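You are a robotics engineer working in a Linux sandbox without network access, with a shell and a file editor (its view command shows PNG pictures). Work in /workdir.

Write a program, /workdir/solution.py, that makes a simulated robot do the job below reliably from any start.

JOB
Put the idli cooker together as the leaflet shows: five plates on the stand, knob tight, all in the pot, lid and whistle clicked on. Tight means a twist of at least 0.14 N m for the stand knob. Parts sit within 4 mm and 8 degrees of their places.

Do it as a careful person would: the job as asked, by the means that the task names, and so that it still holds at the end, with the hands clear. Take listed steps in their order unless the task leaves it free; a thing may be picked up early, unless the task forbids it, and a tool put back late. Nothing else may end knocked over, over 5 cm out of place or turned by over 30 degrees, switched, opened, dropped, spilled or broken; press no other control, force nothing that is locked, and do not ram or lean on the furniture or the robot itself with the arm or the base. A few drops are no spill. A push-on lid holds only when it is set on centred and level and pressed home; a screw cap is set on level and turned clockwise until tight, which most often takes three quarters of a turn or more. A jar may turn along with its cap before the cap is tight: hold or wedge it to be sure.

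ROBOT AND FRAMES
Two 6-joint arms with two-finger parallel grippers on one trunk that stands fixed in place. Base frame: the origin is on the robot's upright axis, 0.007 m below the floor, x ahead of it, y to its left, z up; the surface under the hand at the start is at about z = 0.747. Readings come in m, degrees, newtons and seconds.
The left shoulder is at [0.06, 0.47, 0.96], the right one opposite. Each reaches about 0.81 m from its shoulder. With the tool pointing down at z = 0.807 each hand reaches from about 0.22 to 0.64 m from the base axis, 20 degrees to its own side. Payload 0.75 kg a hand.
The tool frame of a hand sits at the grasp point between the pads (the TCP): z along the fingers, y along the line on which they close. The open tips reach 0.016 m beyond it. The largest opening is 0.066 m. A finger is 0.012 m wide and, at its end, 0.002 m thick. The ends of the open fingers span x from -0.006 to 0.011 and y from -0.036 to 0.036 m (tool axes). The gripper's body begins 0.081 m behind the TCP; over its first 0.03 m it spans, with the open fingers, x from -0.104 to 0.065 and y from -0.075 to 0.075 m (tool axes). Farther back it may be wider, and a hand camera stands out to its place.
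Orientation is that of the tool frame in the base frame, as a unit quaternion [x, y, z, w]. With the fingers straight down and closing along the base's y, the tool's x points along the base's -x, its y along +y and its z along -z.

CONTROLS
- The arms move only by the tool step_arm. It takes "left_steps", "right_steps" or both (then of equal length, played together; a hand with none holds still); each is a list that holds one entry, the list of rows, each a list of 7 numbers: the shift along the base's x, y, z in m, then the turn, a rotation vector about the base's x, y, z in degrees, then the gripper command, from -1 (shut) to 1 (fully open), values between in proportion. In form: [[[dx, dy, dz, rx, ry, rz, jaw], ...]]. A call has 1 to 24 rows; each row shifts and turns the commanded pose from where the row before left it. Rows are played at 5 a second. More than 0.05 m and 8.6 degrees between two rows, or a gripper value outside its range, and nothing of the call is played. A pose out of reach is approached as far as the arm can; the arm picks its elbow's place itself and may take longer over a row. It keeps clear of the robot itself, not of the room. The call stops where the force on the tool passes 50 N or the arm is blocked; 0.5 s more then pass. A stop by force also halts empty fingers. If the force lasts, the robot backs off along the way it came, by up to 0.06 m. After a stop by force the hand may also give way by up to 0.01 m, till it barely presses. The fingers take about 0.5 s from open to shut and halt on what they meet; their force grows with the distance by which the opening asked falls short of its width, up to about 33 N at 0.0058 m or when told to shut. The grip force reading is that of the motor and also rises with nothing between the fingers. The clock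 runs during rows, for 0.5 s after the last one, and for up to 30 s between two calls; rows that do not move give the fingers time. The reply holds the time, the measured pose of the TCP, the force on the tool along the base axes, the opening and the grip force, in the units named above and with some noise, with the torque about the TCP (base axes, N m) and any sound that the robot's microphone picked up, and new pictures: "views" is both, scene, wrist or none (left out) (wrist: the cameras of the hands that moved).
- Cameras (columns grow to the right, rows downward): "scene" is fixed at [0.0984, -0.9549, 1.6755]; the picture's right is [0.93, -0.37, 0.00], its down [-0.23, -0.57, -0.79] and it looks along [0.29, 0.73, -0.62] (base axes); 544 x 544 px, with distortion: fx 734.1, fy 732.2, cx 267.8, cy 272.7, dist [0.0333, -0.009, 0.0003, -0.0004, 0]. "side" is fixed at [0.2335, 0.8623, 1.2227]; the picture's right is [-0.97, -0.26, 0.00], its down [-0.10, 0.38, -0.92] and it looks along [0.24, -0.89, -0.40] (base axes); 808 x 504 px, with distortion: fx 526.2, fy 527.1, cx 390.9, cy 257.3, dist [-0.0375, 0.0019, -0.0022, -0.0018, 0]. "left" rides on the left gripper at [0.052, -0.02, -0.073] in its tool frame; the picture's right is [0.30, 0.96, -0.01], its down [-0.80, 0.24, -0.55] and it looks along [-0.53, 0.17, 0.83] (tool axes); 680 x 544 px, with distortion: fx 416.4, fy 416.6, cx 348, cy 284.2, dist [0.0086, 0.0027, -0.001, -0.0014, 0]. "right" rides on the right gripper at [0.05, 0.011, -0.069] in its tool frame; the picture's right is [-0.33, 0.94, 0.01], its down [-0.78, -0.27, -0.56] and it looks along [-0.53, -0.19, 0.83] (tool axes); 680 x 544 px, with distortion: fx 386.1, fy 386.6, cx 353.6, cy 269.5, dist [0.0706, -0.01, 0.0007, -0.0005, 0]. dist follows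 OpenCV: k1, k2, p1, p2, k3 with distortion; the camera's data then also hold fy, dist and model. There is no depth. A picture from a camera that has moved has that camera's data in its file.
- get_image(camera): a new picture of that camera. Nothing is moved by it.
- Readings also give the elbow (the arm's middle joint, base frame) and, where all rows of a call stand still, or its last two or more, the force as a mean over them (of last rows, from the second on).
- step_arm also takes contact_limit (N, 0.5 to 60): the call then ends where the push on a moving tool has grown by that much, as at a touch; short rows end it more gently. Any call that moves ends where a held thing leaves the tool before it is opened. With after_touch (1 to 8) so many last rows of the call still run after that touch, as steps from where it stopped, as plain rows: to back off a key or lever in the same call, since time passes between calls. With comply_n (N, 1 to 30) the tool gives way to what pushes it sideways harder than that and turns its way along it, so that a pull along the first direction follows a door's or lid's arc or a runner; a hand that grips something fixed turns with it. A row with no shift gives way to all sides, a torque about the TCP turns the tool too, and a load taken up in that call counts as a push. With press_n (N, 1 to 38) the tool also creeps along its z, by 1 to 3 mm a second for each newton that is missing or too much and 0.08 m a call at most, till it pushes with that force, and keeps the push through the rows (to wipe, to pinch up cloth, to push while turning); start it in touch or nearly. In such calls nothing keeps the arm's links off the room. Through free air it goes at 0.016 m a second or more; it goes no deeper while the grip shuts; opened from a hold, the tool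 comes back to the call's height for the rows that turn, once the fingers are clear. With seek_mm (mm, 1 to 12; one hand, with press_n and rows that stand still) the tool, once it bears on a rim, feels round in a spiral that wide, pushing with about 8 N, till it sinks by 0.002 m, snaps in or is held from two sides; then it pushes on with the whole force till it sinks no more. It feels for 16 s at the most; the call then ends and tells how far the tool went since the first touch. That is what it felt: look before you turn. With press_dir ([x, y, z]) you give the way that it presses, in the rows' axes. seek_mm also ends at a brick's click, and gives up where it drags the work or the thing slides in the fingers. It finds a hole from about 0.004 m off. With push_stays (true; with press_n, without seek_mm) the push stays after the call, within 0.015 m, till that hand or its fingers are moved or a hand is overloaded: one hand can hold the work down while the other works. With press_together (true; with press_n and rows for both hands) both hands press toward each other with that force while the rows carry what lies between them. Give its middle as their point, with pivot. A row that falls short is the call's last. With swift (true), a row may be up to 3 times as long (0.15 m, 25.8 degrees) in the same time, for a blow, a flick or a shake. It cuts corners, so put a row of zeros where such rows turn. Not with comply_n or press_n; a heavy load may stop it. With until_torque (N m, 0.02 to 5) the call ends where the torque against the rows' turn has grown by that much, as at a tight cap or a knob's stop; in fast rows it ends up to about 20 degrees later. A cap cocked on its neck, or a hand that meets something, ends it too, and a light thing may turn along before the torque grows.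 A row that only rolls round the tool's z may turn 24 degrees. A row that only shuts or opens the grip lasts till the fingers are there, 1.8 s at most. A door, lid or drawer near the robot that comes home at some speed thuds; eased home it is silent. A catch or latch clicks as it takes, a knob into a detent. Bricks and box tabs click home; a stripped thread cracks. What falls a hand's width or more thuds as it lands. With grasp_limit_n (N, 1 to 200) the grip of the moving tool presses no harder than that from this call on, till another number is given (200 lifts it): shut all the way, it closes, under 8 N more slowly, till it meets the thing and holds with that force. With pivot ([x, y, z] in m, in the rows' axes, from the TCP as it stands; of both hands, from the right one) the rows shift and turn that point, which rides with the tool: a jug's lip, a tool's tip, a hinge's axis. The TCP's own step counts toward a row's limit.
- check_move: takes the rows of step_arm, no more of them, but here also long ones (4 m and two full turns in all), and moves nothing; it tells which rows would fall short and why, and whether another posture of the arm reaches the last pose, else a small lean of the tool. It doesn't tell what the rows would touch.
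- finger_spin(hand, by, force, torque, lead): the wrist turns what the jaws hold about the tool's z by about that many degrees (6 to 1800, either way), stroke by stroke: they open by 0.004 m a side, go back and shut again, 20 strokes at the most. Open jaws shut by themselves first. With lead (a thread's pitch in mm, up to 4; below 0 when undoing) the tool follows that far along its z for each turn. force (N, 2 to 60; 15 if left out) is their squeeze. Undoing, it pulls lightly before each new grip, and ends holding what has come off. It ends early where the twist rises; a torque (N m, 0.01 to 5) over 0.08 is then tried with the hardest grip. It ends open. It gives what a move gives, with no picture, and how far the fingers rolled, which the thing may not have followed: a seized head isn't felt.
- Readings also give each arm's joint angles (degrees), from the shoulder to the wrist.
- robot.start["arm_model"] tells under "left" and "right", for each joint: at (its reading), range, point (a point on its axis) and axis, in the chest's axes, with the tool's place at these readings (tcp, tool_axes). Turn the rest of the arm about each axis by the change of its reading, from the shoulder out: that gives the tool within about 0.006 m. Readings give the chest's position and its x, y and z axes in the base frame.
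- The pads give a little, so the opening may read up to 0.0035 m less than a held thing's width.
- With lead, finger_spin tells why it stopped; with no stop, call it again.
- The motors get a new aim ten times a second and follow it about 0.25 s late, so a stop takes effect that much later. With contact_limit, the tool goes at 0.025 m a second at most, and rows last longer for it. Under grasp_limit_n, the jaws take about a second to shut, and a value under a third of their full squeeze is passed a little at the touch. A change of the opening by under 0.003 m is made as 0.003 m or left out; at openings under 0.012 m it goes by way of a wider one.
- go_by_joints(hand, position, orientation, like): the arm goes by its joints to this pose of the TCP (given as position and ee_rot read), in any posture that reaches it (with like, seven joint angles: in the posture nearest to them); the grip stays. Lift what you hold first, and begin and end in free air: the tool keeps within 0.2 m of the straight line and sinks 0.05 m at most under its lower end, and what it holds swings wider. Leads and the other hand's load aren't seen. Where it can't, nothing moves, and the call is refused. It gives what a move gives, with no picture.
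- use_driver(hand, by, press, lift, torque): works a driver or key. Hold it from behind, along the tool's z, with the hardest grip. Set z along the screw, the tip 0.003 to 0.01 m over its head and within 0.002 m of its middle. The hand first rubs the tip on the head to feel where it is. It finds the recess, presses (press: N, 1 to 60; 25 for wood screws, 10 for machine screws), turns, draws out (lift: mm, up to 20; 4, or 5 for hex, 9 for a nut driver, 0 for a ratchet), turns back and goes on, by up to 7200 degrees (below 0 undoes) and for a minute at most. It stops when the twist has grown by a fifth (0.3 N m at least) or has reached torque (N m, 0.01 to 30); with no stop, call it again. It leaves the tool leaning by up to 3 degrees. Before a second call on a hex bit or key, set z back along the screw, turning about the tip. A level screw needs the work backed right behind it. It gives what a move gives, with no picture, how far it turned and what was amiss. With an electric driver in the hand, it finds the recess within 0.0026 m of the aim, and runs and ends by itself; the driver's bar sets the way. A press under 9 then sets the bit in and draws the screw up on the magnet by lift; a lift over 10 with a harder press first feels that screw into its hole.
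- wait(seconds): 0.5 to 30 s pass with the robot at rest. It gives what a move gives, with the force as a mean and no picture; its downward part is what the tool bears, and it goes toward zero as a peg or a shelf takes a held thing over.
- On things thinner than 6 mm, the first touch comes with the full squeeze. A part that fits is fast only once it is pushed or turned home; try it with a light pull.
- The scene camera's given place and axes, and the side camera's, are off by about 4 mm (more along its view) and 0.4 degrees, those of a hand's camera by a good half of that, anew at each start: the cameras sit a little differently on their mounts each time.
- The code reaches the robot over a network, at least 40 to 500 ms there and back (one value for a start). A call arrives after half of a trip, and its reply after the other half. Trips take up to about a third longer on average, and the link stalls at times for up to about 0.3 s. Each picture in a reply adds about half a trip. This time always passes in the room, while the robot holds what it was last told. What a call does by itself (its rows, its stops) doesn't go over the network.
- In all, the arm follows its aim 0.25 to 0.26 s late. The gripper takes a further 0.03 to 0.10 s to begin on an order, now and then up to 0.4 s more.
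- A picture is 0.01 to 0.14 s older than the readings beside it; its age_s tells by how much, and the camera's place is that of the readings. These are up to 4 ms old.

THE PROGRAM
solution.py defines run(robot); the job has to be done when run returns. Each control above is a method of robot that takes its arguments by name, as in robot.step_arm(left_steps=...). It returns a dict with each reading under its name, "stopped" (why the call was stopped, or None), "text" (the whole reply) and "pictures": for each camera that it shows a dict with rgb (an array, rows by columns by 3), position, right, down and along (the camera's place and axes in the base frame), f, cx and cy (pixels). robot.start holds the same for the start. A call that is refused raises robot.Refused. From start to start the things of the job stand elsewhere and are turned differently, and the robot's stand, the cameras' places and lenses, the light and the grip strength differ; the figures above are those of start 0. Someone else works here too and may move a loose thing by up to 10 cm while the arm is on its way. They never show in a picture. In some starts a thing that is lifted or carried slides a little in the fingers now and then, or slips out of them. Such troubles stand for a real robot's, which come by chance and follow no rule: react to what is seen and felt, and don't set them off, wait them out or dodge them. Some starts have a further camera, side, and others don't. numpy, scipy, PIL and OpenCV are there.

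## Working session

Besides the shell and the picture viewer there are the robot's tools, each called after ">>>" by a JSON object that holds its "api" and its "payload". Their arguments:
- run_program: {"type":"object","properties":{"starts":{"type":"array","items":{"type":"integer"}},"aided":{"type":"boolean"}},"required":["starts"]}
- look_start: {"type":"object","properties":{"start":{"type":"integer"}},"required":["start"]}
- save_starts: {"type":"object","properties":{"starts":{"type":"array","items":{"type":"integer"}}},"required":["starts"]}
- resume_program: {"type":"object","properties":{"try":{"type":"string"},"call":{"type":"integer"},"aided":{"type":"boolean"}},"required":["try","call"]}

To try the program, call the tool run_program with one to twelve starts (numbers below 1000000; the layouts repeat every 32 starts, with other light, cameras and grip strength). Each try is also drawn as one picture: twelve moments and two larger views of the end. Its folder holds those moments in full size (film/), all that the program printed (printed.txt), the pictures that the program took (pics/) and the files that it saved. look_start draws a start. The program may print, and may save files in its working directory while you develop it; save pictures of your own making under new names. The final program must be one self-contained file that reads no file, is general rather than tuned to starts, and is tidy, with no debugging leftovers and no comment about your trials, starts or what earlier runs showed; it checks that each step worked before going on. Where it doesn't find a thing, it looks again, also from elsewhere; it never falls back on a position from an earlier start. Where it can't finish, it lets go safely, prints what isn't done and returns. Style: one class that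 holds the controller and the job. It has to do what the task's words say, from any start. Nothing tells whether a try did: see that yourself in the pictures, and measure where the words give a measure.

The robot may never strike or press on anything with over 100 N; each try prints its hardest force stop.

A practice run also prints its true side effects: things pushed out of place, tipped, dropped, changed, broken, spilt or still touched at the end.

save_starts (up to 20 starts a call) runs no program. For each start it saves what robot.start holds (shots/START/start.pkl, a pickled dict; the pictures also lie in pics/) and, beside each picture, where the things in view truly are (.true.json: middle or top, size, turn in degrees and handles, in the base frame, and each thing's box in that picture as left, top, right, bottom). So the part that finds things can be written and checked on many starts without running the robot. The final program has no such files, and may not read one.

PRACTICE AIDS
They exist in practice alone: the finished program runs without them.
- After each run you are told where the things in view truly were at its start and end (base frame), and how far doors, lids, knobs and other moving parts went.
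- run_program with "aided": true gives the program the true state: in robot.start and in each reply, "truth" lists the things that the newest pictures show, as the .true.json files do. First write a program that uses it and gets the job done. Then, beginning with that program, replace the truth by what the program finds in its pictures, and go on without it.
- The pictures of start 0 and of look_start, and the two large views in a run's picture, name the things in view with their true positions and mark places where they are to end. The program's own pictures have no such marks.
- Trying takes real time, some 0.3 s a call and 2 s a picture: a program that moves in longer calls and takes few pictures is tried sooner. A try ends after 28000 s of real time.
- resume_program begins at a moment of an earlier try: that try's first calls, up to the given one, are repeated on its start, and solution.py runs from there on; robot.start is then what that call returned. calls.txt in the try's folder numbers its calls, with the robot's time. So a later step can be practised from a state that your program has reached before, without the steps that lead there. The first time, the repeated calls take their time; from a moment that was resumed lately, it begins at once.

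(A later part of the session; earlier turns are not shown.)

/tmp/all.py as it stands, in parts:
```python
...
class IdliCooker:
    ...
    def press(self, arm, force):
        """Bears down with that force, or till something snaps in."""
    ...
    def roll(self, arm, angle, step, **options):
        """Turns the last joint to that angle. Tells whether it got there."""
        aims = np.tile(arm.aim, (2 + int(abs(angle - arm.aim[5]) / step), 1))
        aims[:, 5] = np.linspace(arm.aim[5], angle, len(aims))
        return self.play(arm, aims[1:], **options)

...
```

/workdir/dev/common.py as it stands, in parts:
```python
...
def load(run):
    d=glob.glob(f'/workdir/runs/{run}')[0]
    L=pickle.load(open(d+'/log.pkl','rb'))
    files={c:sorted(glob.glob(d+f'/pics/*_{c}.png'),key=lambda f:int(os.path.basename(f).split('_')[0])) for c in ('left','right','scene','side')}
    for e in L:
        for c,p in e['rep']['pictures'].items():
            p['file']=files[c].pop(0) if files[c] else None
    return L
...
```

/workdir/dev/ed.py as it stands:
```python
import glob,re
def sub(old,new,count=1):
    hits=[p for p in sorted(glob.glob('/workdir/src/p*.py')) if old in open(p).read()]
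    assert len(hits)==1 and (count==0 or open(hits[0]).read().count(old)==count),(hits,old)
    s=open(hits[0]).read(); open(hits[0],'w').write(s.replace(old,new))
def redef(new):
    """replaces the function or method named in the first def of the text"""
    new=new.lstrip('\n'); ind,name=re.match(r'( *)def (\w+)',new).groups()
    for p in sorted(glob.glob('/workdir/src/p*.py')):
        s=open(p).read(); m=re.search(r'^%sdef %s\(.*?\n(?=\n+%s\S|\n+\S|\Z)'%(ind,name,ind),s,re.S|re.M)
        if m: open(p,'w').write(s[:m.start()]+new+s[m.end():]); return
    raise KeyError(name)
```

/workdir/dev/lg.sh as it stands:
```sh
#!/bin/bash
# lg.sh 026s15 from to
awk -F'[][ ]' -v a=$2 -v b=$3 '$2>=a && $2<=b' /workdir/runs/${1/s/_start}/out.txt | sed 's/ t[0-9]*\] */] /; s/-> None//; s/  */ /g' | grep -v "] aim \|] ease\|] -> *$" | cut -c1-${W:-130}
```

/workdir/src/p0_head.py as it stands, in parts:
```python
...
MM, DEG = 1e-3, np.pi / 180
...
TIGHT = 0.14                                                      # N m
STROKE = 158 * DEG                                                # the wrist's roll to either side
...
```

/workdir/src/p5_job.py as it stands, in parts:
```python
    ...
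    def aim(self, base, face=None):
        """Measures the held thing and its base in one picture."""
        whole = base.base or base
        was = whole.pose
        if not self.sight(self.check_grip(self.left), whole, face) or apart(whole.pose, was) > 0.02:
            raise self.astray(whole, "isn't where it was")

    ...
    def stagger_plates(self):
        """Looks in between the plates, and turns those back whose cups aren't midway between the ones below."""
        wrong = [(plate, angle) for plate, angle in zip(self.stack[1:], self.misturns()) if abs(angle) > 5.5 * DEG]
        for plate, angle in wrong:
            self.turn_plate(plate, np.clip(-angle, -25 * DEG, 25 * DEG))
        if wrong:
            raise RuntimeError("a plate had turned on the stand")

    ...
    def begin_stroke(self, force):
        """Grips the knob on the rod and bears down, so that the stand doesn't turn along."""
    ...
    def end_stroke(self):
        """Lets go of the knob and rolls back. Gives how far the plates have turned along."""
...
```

```bash
cd /workdir/dev && cat > e_tmp.py <<'E'
from ed import *
sub('np.clip(-angle, -25 * DEG, 25 * DEG)','np.clip(-1.2 * angle, -30 * DEG, 30 * DEG)')
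E
python3 e_tmp.py; cat > t1.py <<'E'
from common import *
import sys,re,collections
def w(a,p=360): return (a+p/2)%p-p/2
n=0; C=collections.Counter()
for f in sorted(glob.glob('/workdir/runs/0[123]*/log.pkl')):
    if int(f.split('/')[-2][:3])>34: continue
    L=pickle.load(open(f,'rb')); last=None
    if not any('twist_tight' in e['tag'] or 'tighten' in e['tag'] for e in L): continue
    n+=1
    for k,e in enumerate(L):
        T=e['rep'].get('truth') or []
        P=sorted([t for t in T if t['name']=='idli plate'],key=lambda t:t['centre'][2])
        if len(P)<5 or np.ptp([t['centre'][:2] for t in P],axis=0).max()>.012: continue
        y=[int(w(b['yaw']-a['yaw'])) for a,b in zip(P,P[1:])]
        if last is not None and 'thread' not in e['tag'] and any(abs(w(a-b))>3 for a,b in zip(y,last)): print(f.split('/')[-2],k,e['tag'][-40:],last,y)
        last=y
print(n)
E
python3 t1.py | tail -20; ./lg.sh 034s80 0 2000 | grep -n "twist_tight\|end_stroke\|-> 0\.\|-> [123]\.\|-> True $\|-> False $" | tail -22 | cut -c1-60 | paste - - - ; python3 - <<'E'
from common import *
L=load('034_start80')
tw=[(k,e['rep']['left_torque'][2],e['rep']['left_ft_force'][2],[t['yaw'] for t in e['rep']['truth'] if t['name'] in('idli stand','stand knob')]) for k,e in enumerate(L) if e['tag'].endswith('twist_tight/roll')]
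print(tw[::9]); print([e['rep']['left_torque'][2] for e in L if e['tag'].endswith('tighten_knob/roll')])
E
```

```text
026_start12 492 start_knob/roll [60, 59, 61, 60] [60, 59, 67, 40]
034_start76 561 tighten_knob/end_stroke [60, 61, 61, 60] [60, 64, 50, 61]
68
333:[445] end_stroke 	336:[449] -> 0.008573 	340:[457] end_stroke 
343:[461] -> 0.007808 	347:[474] end_stroke 	350:[478] -> 0.01797 
353:[499] twist_tight 24 0.017	466:[555] -> False 	467:[555] end_stroke 
470:[559] -> 0.009384 	473:[582] twist_tight 30 0.017	588:[643] -> False 
589:[643] end_stroke 	592:[647] -> 0.001651 	595:[663] twist_tight 34 0.017
650:[690] -> True 	651:[690] end_stroke 	654:[694] -> 0.02504 
676:[734] -> True 	695:[766] -> True 	714:[804] -> True 
788:[966] -> 0.5236 		
[(500, 0.09, 30.1, [11.0, -148.0]), (509, 0.2, 30.2, [11.0, 167.0]), (518, 0.1, 30.3, [11.0, 114.0]), (527, 0.16, 30.3, [11.0, 56.0]), (536, 0.18, 31.8, [11.0, 11.0]), (545, 0.12, 31.5, [11.0, -35.0]), (554, 0.1, 30.2, [11.0, -80.0]), (592, 0.1, 29.6, [10.0, -145.0]), (603, 0.17, 36.7, [10.0, 163.0]), (612, 0.16, 35.7, [10.0, 118.0]), (621, 0.18, 36.9, [10.0, 73.0]), (630, 0.2, 35.3, [10.0, 28.0]), (639, 0.17, 38.4, [10.0, -17.0]), (668, 0.14, 42.2, [11.0, -62.0]), (677, 0.16, 43.5, [11.0, -107.0]), (686, 0.27, 43.4, [11.0, -152.0])]
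[0.07, 0.06, 0.06, -0.02, 0.01, 0.01, 0.01, 0.01, -0.03, -0.01, 0.03, 0.09, -0.01, 0.1, 0.16]
```

```bash
cd /workdir/dev && cat > tw.py <<'E'
from common import *
import sys
def rel(e):
    d={t['name']:t['yaw'] for t in e['rep']['truth'] if 'yaw' in t}
    return d.get('stand knob',np.nan)-d.get('idli stand',np.nan),d.get('idli stand',np.nan)
def w(a,p=360): return (a+p/2)%p-p/2
for f in sorted(sum((glob.glob('/workdir/runs/%s*/log.pkl'%a) for a in sys.argv[1:]),[])):
    L=pickle.load(open(f,'rb')); K=[k for k,e in enumerate(L) if e['tag'].endswith('twist_tight/roll')]
    if not K: continue
    R=[k for k,e in enumerate(L) if e['tag'].endswith('tighten_knob/roll')]
    T=lambda k:L[k]['rep']['left_torque'][2]; idle=np.mean([T(k) for k in R[:10]]); end=rel(L[K[-1]+4])
    print(f.split('/')[-2][-2:],'idle%d free%d'%(100*idle,100*np.mean([T(k) for k in R[11:-1]])),'last %d@%.0f F%.0f |'%(100*T(R[-1]),w(rel(L[R[-1]])[0]-end[0]),L[R[-1]]['rep']['left_ft_force'][2]),' '.join('%d@%.0f'%(100*T(k),w(rel(L[k])[0]-end[0])) for k in K[-12:]),'spin%.0f'%w(rel(L[K[0]-1])[1]-end[1]))
E
python3 tw.py 031 032 034
```

```text
31 idle1 free4 last 31@7 F12 | 43@5 42@1 spin0
64 idle1 free2 last 12@28 F4 | 18@23 22@19 19@14 23@9 26@4 30@0 spin1
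65 idle3 free2 last 26@8 F8 | 44@6 40@0 spin0
66 idle3 free4 last 10@20 F9 | 18@16 26@11 25@6 21@1 28@0 28@0 26@0 spin14
67 idle2 free6 last 35@8 F17 | 39@4 47@0 spin1
68 idle1 free4 last 21@6 F7 | 33@2 31@0 spin1
69 idle2 free1 last 24@13 F15 | 22@10 27@5 34@0 spin0
70 idle0 free4 last 33@6 F17 | 39@3 44@0 spin2
31 idle0 free5 last 16@8 F11 | 36@5 39@0 spin0
66 idle1 free5 last 7@26 F10 | 17@22 17@18 18@13 28@8 30@3 24@0 spin2
71 idle3 free0 last 24@13 F12 | 25@9 28@5 34@0 spin0
72 idle1 free9 last 23@9 F8 | 35@5 40@0 spin0
73 idle3 free1 last 20@13 F11 | 26@9 30@4 35@0 spin1
74 idle4 free10 last 28@9 F17 | 36@5 39@0 spin0
74 idle6 free10 last 31@23 F10 | 28@19 28@14 25@10 36@5 35@0 spin1
75 idle1 free5 last 21@14 F12 | 23@10 24@5 30@0 spin0
76 idle0 free6 last 31@8 F16 | 41@5 45@1 spin0
77 idle1 free3 last 31@7 F13 | 39@5 42@0 spin0
78 idle3 free4 last 25@11 F12 | 28@7 33@4 32@0 spin1
79 idle1 free5 last 27@8 F18 | 31@4 40@0 spin0
80 idle1 free6 last 16@27 F17 | 18@54 20@49 7@44 17@39 21@34 17@29 22@24 27@19 22@15 22@10 30@5 27@0 spin0
81 idle5 free7 last 25@17 F12 | 22@14 28@9 37@5 41@0 spin1
```

```bash
cd /workdir/dev && cat > t1.py <<'E'
from lib import *
def T6(e):
    r=e['rep']; return -Rotation.from_quat(r['left_ee_rot']).as_matrix()[:,2]@r['left_torque']
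for f in sorted(glob.glob('/workdir/runs/0[23]*/log.pkl')):
    L=pickle.load(open(f,'rb')); K=[k for k,e in enumerate(L) if e['tag'].endswith('twist_tight/roll')]
    if len(K)<14: continue
    R=[k for k,e in enumerate(L) if e['tag'].endswith('tighten_knob/roll')]
    print(f.split('/')[-2])
    for S in [R[:10],R[11:]]+list(np.array_split(K,min(7,len(K)//7))):
        if not len(S): continue
        E=[L[k] for k in S]; y=lambda e:[t['yaw'] for t in e['rep']['truth'] if t['name'] in('idli stand','stand knob')]
        print('  ',len(S),'T6 %.3f'%np.mean([T6(e) for e in E]),np.mean([e['rep']['left_torque'] for e in E],0),np.mean([e['rep']['left_ft_force'] for e in E],0),y(E[0]),y(E[-1]),E[-1]['rep']['left_position'][2])
E
python3 t1.py | tail -40
```

```text
034_start80
   10 T6 0.037 [-0.2  -0.13  0.02] [-3.17  3.86  1.56] [13.0, 45.0] [13.0, 45.0] 0.8888
   4 T6 0.063 [0.29 0.11 0.08] [ 5.85 -5.38 13.9 ] [12.0, 88.0] [11.0, -144.0] 0.8905
   20 T6 0.118 [-0.24  0.17  0.12] [-3.7   4.64 31.23] [11.0, -148.0] [11.0, 109.0] 0.8948
   20 T6 0.140 [-0.29  0.22  0.14] [-5.43  6.83 30.21] [11.0, 104.0] [11.0, -4.0] 0.8944
   20 T6 0.105 [-0.11  0.25  0.12] [-0.45  1.51 30.95] [11.0, -10.0] [10.0, -111.0] 0.8945
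   20 T6 0.155 [-0.52  0.03  0.13] [-8.77  9.69 34.27] [10.0, -116.0] [10.0, 128.0] 0.8942
   20 T6 0.174 [-0.32  0.45  0.19] [-6.25  7.98 35.82] [10.0, 123.0] [10.0, 28.0] 0.8937
   20 T6 0.138 [-0.16  0.32  0.15] [-1.68  2.97 39.73] [10.0, 23.0] [11.0, -72.0] 0.8912
   20 T6 0.180 [-0.16  0.23  0.19] [-10.6   11.1   41.98] [11.0, -77.0] [11.0, -171.0] 0.8909
```

```bash
cd /workdir; grep -n "def " src/p5_job.py; sed -n '/def begin_stroke/,/def bring_pot/p' src/p5_job.py
```

```text
4:    def grasp(self, arm, thing, grip):
34:    def take(self, arm, thing, grip):
48:    def check_grip(self, arm):
65:    def let_go(self, arm, rise=HOVER):
74:    def put_down(self, arm, pose):
90:    def shift(self, thing, away=None):
100:    def bring(self, thing, bearable=4 * MM):
106:    def fetch(self, thing, base, heights, turns=TURNS, tilts=(0,)):
115:    def take_upright(self, thing):
120:    def over(self, base, height, turn):
124:    def height_on(self, base):
128:    def aim(self, base, face=None):
135:    def line_up(self, base, top, turn, face=None):
142:    def attach(self, part, base, seat):
147:    def detach(self, part):
151:    def unload(self, arm):
165:    def recover(self):
186:    def make_room(self):
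196:    def plan_plate(self, plate, turns):
201:    def loose_plates(self):
204:        def urgency(plate):
213:    def next_plate(self):
230:    def thread_plate(self, count):
256:    def threaded(self, plate):
270:    def sight_rims(self, view):
278:    def misturns(self):
290:    def turn_plate(self, plate, angle):
293:        def beside(heading, tilt, along, off=2 * MM):
317:    def stagger_plates(self):
325:    def screwing_pose(self):
331:    def start_knob(self):
354:    def begin_stroke(self, force):
366:    def end_stroke(self):
377:    def tighten_knob(self):
405:    def twist_tight(self, force, idle):
417:    def screw_knob(self):
423:    def bring_pot(self):
439:    def fill_pot(self):
479:    def click_on(self, part, base, top, seat, face):
507:    def leave_on(self, base, seat):
513:    def press_home(self, part):
530:    def persist(self, *actions):
541:    def work(self):
    def begin_stroke(self, force):
        """Grips the knob on the rod and bears down, so that the stand doesn't turn along."""
        arm = self.left
        _, opening, width = self.grips(self.stand)
        self.settle(arm, self.screwing_pose())
        self.set_opening(arm, 0)
        if abs(arm.opening - width) > 3 * MM:
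            self.set_opening(arm, opening)
            self.detach(self.knob)
            raise self.astray(self.knob, "isn't on the rod")
        self.press(arm, force)

    def end_stroke(self):
        """Lets go of the knob and rolls back. Gives how far the plates have turned along."""
        arm, stand, was = self.left, self.stand, self.stack[-1].pose
        self.ease(arm)
        self.move(stand, frame(gap(self.tool(arm), stand.pose)[:3] * [1, 1, 0]) @ stand.pose)
        self.set_opening(arm, FULL_OPENING)
        self.roll(arm, STROKE, 22 * DEG)
        if not self.sight(self.look(arm), stand) or apart(stand.pose, was) > 0.02:
            raise self.astray(stand, "isn't where it was")
        return abs(gap(self.stack[-1].pose, was)[5])

    def tighten_knob(self):
        """Runs the knob down stroke by stroke, and then twists it tight under a firm push."""
        arm, idle = self.left, []
        if norm(gap(self.tool(arm), self.screwing_pose())[:3]) > 0.015:
            self.bring(self.stand)
            self.make_way(arm)
            self.travel(arm, raised(self.screwing_pose(), HOVER))
            if not self.sight(self.look(arm), self.stand) or apart(self.tool(arm), self.stand.pose) > 0.02:
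                raise self.astray(self.stand, "isn't where it was")
        for angle in STROKE - np.arange(1, 11) * 6 * DEG:
            self.roll(arm, angle, 7 * DEG)
            idle.append(arm.twist)
        self.roll(arm, STROKE, 22 * DEG)
        for _ in range(10):
            self.begin_stroke(6)
            self.roll(arm, -STROKE, 13.5 * DEG)
            twist = arm.twist - np.mean(idle)
            if self.end_stroke() > 30 * DEG or twist > TIGHT:
                break
        for force in (24, 30, 34, 34):
            self.begin_stroke(force)
            self.tight = self.twist_tight(force, np.mean(idle))
            self.end_stroke()
            if self.tight:
                self.straight(arm, raised(self.tool(arm), HOVER))
                return
        raise RuntimeError("the knob doesn't get tight")

    def twist_tight(self, force, idle):
        """Turns the gripped knob in small steps, feeling the twist beyond that of the idle wrist.
        Tells whether it has safely passed what counts as tight."""
        arm, twists = self.left, [0, 0, TIGHT]
        while arm.aim[5] > -STROKE + 12 * DEG:
            self.press(arm, force - 4)
            self.roll(arm, arm.aim[5] - (5 if max(twists[-2:]) > 0.6 * TIGHT else 12) * DEG, 7 * DEG)
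            twists.append(arm.twist - idle)
            if np.mean(twists[-3:]) > 1.7 * TIGHT:
                return True
        return np.mean(twists[-12:]) > 1.15 * TIGHT

    def screw_knob(self):
        if not self.knob.base:
            self.start_knob()
        if not self.tight:
            self.tighten_knob()

    def bring_pot(self):
```

```bash
cd /workdir/dev; cat mk.sh; cat full.py | head -120; cat tw.py; cat ed.py
```

```text
#!/bin/bash
cd /workdir/dev
cat /workdir/src/p*.py /workdir/dev/devbase.py "$@" > /workdir/solution.py
if [ -n "$CP" ]; then python3 -c "
import base64,zlib,glob
f=glob.glob('/workdir/runs/$CP')[0]; import sys; print(f,file=sys.stderr)
print('STATE=%r'%base64.b64encode(zlib.compress(open(f,'rb').read())))" >> /workdir/solution.py; fi
python3 -m py_compile /workdir/solution.py
def main(d):
    if d.resumed:
        skip=[len(d.done)]; keep=d.persist
        def persist(*step):
            if skip[0]: skip[0]-=1; return True
            return keep(*step)
        d.persist=persist
    d.work()
    if d.truth: d.tag='end'; d.call('get_image',camera='scene')
from common import *
import sys
def rel(e):
    d={t['name']:t['yaw'] for t in e['rep']['truth'] if 'yaw' in t}
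    return d.get('stand knob',np.nan)-d.get('idli stand',np.nan),d.get('idli stand',np.nan)
def w(a,p=360): return (a+p/2)%p-p/2
for f in sorted(sum((glob.glob('/workdir/runs/%s*/log.pkl'%a) for a in sys.argv[1:]),[])):
    L=pickle.load(open(f,'rb')); K=[k for k,e in enumerate(L) if e['tag'].endswith('twist_tight/roll')]
    if not K: continue
    R=[k for k,e in enumerate(L) if e['tag'].endswith('tighten_knob/roll')]
    T=lambda k:L[k]['rep']['left_torque'][2]; idle=np.mean([T(k) for k in R[:10]]); end=rel(L[K[-1]+4])
    print(f.split('/')[-2][-2:],'idle%d free%d'%(100*idle,100*np.mean([T(k) for k in R[11:-1]])),'last %d@%.0f F%.0f |'%(100*T(R[-1]),w(rel(L[R[-1]])[0]-end[0]),L[R[-1]]['rep']['left_ft_force'][2]),' '.join('%d@%.0f'%(100*T(k),w(rel(L[k])[0]-end[0])) for k in K[-12:]),'spin%.0f'%w(rel(L[K[0]-1])[1]-end[1]))
import glob,re
def sub(old,new,count=1):
    hits=[p for p in sorted(glob.glob('/workdir/src/p*.py')) if old in open(p).read()]
    assert len(hits)==1 and (count==0 or open(hits[0]).read().count(old)==count),(hits,old)
    s=open(hits[0]).read(); open(hits[0],'w').write(s.replace(old,new))
def redef(new):
    """replaces the function or method named in the first def of the text"""
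    new=new.lstrip('\n'); ind,name=re.match(r'( *)def (\w+)',new).groups()
    for p in sorted(glob.glob('/workdir/src/p*.py')):
        s=open(p).read(); m=re.search(r'^%sdef %s\(.*?\n(?=\n+%s\S|\n+\S|\Z)'%(ind,name,ind),s,re.S|re.M)
        if m: open(p,'w').write(s[:m.start()]+new+s[m.end():]); return
    raise KeyError(name)
```

```bash
cd /workdir/dev; python3 tw.py 034 033 | cut -c1-200; sed -n '/def press(/,/def ease/p' ../src/p4_ctl.py; sed -n '/def ease/,/^    def /p' ../src/p4_ctl.py; sed -n '/def roll/,/^    def /p' ../src/p4_ctl.py; grep -n "TIGHT\|STROKE" ../src/p0_head.py; grep -n "twist\|\.force" ../src/p[1-4]*.py
```

```text
74 idle6 free10 last 31@23 F10 | 28@19 28@14 25@10 36@5 35@0 spin1
75 idle1 free5 last 21@14 F12 | 23@10 24@5 30@0 spin0
76 idle0 free6 last 31@8 F16 | 41@5 45@1 spin0
77 idle1 free3 last 31@7 F13 | 39@5 42@0 spin0
78 idle3 free4 last 25@11 F12 | 28@7 33@4 32@0 spin1
79 idle1 free5 last 27@8 F18 | 31@4 40@0 spin0
80 idle1 free6 last 16@27 F17 | 18@54 20@49 7@44 17@39 21@34 17@29 22@24 27@19 22@15 22@10 30@5 27@0 spin0
81 idle5 free7 last 25@17 F12 | 22@14 28@9 37@5 41@0 spin1
    def press(self, arm, force):
        """Bears down with that force, or till something snaps in."""
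        arm.eased, snaps, height = arm.eased or (arm.aim - arm.q, arm.slack), self.snaps, self.tool(arm)[2, 3]
        for _ in range(20):
            missing = force + FRICTION_PUSH - arm.push
            if missing < 0 or self.snaps > snaps or self.tool(arm)[2, 3] < height - 0.012:
                break
            if not self.bear(arm, np.clip(0.6 * missing, 2, 5)):
                break

    def ease(self, arm):
    def ease(self, arm):
        """Takes off the push and the twist with which the hand bears on something."""
        if arm.eased:
            lead, slack = arm.eased
            self.play(arm, np.linspace(arm.aim, arm.q + lead, 6)[1:])
            arm.slack, arm.eased = slack, None

    def roll(self, arm, angle, step, **options):
    def roll(self, arm, angle, step, **options):
        """Turns the last joint to that angle. Tells whether it got there."""
        aims = np.tile(arm.aim, (2 + int(abs(angle - arm.aim[5]) / step), 1))
        aims[:, 5] = np.linspace(arm.aim[5], angle, len(aims))
        return self.play(arm, aims[1:], **options)

    def set_opening(self, arm, opening):
93:TIGHT = 0.14                                                      # N m
94:STROKE = 158 * DEG                                                # the wrist's roll to either side
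../src/p4_ctl.py:39:                arm.push, arm.twist = reply[arm.name + "_ft_force"][2], reply[arm.name + "_torque"][2]
../src/p4_ctl.py:178:        """Takes off the push and the twist with which the hand bears on something."""
```

```bash
cd /workdir/dev; ls ../runs | cut -c1-3 | sort -u | tail -15 | tr '\n' ' '; python3 tw.py 02 030 031 032 | cut -c1-150 | tail -50
```

```text
026 027 028 029 030 031 032 033 034 035 036 037 038 039 040 t0 idle1 free4 last 12@14 F8 | 21@9 28@5 28@1 spin0
t3 idle3 free6 last 13@16 F6 | 22@12 28@8 28@4 33@0 spin1
t4 idle2 free5 last 41@7 F11 | 46@4 56@0 spin1
t5 idle2 free5 last 7@13 F3 | 24@10 28@5 32@0 spin0
t6 idle0 free4 last 12@23 F6 | 14@18 20@14 16@9 22@4 26@1 23@0 25@0 spin12
t7 idle4 free1 last 22@21 F15 | 19@17 22@12 28@8 31@4 36@0 spin2
10 idle3 free8 last 19@14 F11 | 28@10 30@4 35@0 spin0
12 idle1 free5 last 21@19 F11 | 22@15 24@10 25@5 26@1 36@0 spin1
13 idle3 free4 last 21@8 F10 | 30@4 40@0 spin1
14 idle2 free1 last 15@34 F7 | 18@30 20@25 25@20 20@15 26@10 31@5 31@0 spin1
15 idle2 free5 last 37@8 F10 | 51@4 55@-1 spin1
16 idle3 free1 last 45@9 F14 | 54@5 54@1 spin0
17 idle4 free6 last 17@18 F12 | 24@14 25@9 34@4 36@0 spin1
18 idle3 free4 last 23@12 F14 | 25@8 35@4 37@0 spin1
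19 idle0 free5 last 19@14 F6 | 25@10 24@6 32@1 spin0
t8 idle1 free4 last 14@9 F9 | 41@5 36@0 spin0
t9 idle2 free2 last 19@14 F11 | 23@10 31@5 30@0 spin0
11 idle1 free6 last 25@19 F13 | 23@15 28@10 21@5 32@0 spin0
13 idle1 free3 last 32@9 F11 | 38@5 41@1 spin0
19 idle0 free4 last 18@19 F14 | 23@15 22@10 27@5 35@1 spin0
20 idle2 free4 last 12@26 F8 | 15@22 15@17 22@13 27@8 25@4 36@0 spin3
21 idle1 free5 last 19@21 F13 | 15@17 18@12 22@7 25@3 32@0 spin3
24 idle5 free4 last 15@23 F12 | 19@20 22@15 26@10 28@5 33@0 spin0
25 idle2 free2 last 16@33 F8 | 20@28 13@23 20@18 17@13 25@9 30@5 27@0 spin1
t8 idle2 free6 last 25@8 F12 | 45@4 51@0 spin1
19 idle1 free5 last 17@13 F8 | 27@10 33@5 32@0 spin0
22 idle4 free3 last 16@32 F9 | 14@28 14@23 17@18 21@13 27@10 35@6 30@1 spin0
23 idle5 free4 last 55@3 F15 | 66@0 spin0
27 idle-1 free0 last 12@32 F12 | 11@24 10@18 13@14 16@9 22@4 20@3 22@3 20@1 24@0 19@1 22@0 28@1 spin32
t0 idle1 free2 last 21@9 F14 | 31@5 34@1 spin0
11 idle4 free0 last 23@13 F13 | 28@9 31@4 32@0 spin1
26 idle2 free1 last 24@14 F12 | 27@10 28@5 28@0 spin0
28 idle1 free6 last 28@8 F14 | 28@5 33@1 spin1
29 idle6 free3 last 27@18 F11 | 27@15 30@10 32@5 36@1 spin0
30 idle1 free5 last 26@8 F10 | 32@4 35@1 spin0
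31 idle1 free6 last 26@10 F12 | 34@6 34@1 spin0
31 idle1 free4 last 31@7 F12 | 43@5 42@1 spin0
64 idle1 free2 last 12@28 F4 | 18@23 22@19 19@14 23@9 26@4 30@0 spin1
65 idle3 free2 last 26@8 F8 | 44@6 40@0 spin0
66 idle3 free4 last 10@20 F9 | 18@16 26@11 25@6 21@1 28@0 28@0 26@0 spin14
67 idle2 free6 last 35@8 F17 | 39@4 47@0 spin1
68 idle1 free4 last 21@6 F7 | 33@2 31@0 spin1
69 idle2 free1 last 24@13 F15 | 22@10 27@5 34@0 spin0
70 idle0 free4 last 33@6 F17 | 39@3 44@0 spin2
31 idle0 free5 last 16@8 F11 | 36@5 39@0 spin0
66 idle1 free5 last 7@26 F10 | 17@22 17@18 18@13 28@8 30@3 24@0 spin2
71 idle3 free0 last 24@13 F12 | 25@9 28@5 34@0 spin0
72 idle1 free9 last 23@9 F8 | 35@5 40@0 spin0
73 idle3 free1 last 20@13 F11 | 26@9 30@4 35@0 spin1
74 idle4 free10 last 28@9 F17 | 36@5 39@0 spin0
```

```bash
cd /workdir/dev; cat > e_tmp.py <<'EOF'
from ed import *
sub('''        for force in (24, 30, 34, 34):
            self.begin_stroke(force)
            self.tight = self.twist_tight(force, np.mean(idle))
            self.end_stroke()
            if self.tight:
''','''        for last in (False, False, False, True):
            self.begin_stroke(24)
            twist = self.twist_tight(np.mean(idle))
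            self.tight = twist > SAFELY_TIGHT + DRAG * arm.push
            if self.end_stroke() > 30 * DEG or last:
                self.tight = twist > SAFELY_TIGHT
            if self.tight:
''')
redef('''
    def twist_tight(self, idle):
        """Turns the gripped knob in small steps under a growing push, till it is tight or the stroke ends.
        Gives the last twist, beyond that of the idle wrist."""
        arm, twists, force = self.left, [TIGHT, TIGHT, 2 * TIGHT], 20
        while arm.aim[5] > -STROKE + 12 * DEG and np.mean(twists[-3:]) <= SAFELY_TIGHT + DRAG * arm.push:
            biting = max(twists[-2:]) > 0.6 * TIGHT
            self.press(arm, force)
            self.roll(arm, arm.aim[5] - (5 if biting else 12) * DEG, 7 * DEG)
            twists.append(arm.twist - idle)
            force = min(force + biting, 30)
        return np.mean(twists[-3:])
''')
sub('''TIGHT = 0.14                                                      # N m
''','''TIGHT = 0.14                                                      # N m
SAFELY_TIGHT = 1.3 * TIGHT
DRAG = 0.004                                                      # twist that each newton of push adds, N m
''')
EOF
python3 e_tmp.py; ./mk.sh full.py; cat ev.py | head -40
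```

```text
from common import *
import sys,re
def w(a,p=360): return (a+p/2)%p-p/2
for f in sorted(sum((glob.glob('/workdir/runs/%s*/log.pkl'%a) for a in sys.argv[1:]),[]),key=lambda f:[int(x) for x in re.findall(r'\d+',f)]):
    L=pickle.load(open(f,'rb')); T=L[-1]['rep'].get('truth') or []; o=open(f[:-7]+'out.txt').read()
    g=lambda n:sorted([t for t in T if t['name']==n],key=lambda t:t['centre'][2])
    s=f.split('/')[-2]+' t%d'%L[-1]['rep'].get('time',L[-2]['rep']['time'])
    try:
        pot,st,kn,lid,wh=(g(n)[0] for n in('idli pot','idli stand','stand knob','idli pot lid','whistle')); P=g('idli plate')
        d=lambda a,b:np.hypot(*(np.array(a['centre'])-b['centre'])[:2])*1e3; sc=(pot['size'][2])/.151; z=lambda a,b:(a['foot_top_z'][0]-b['foot_top_z'][0])*1e3/sc
        s+=' st%.1f/%.0f kn%.1f lid%.1f/%.1f wh%.1f/%.1f stag%s top%d tilt%.1f'%(d(st,pot),z(st,pot),z(kn,st),d(lid,pot),z(lid,pot),d(wh,lid),z(wh,lid),[int(w(b['yaw']-a['yaw'])) for a,b in zip(P,P[1:])],(P[-1]['yaw']-pot['yaw'])%180,max(t['tilt'] for t in P+[pot,st,kn,lid,wh]))
    except Exception as e: s+=' ?'
    tw=[e['rep']['left_torque'][2] for e in L if e['tag'].endswith('twist_tight/roll')]
    print(s,'tw%d %.2f'%(len(tw),np.mean(tw[-2:])) if tw else '','R%d'%o.count('RAISE'),set(re.findall('heard : (.*)',o))-{'snap'} or '')
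```

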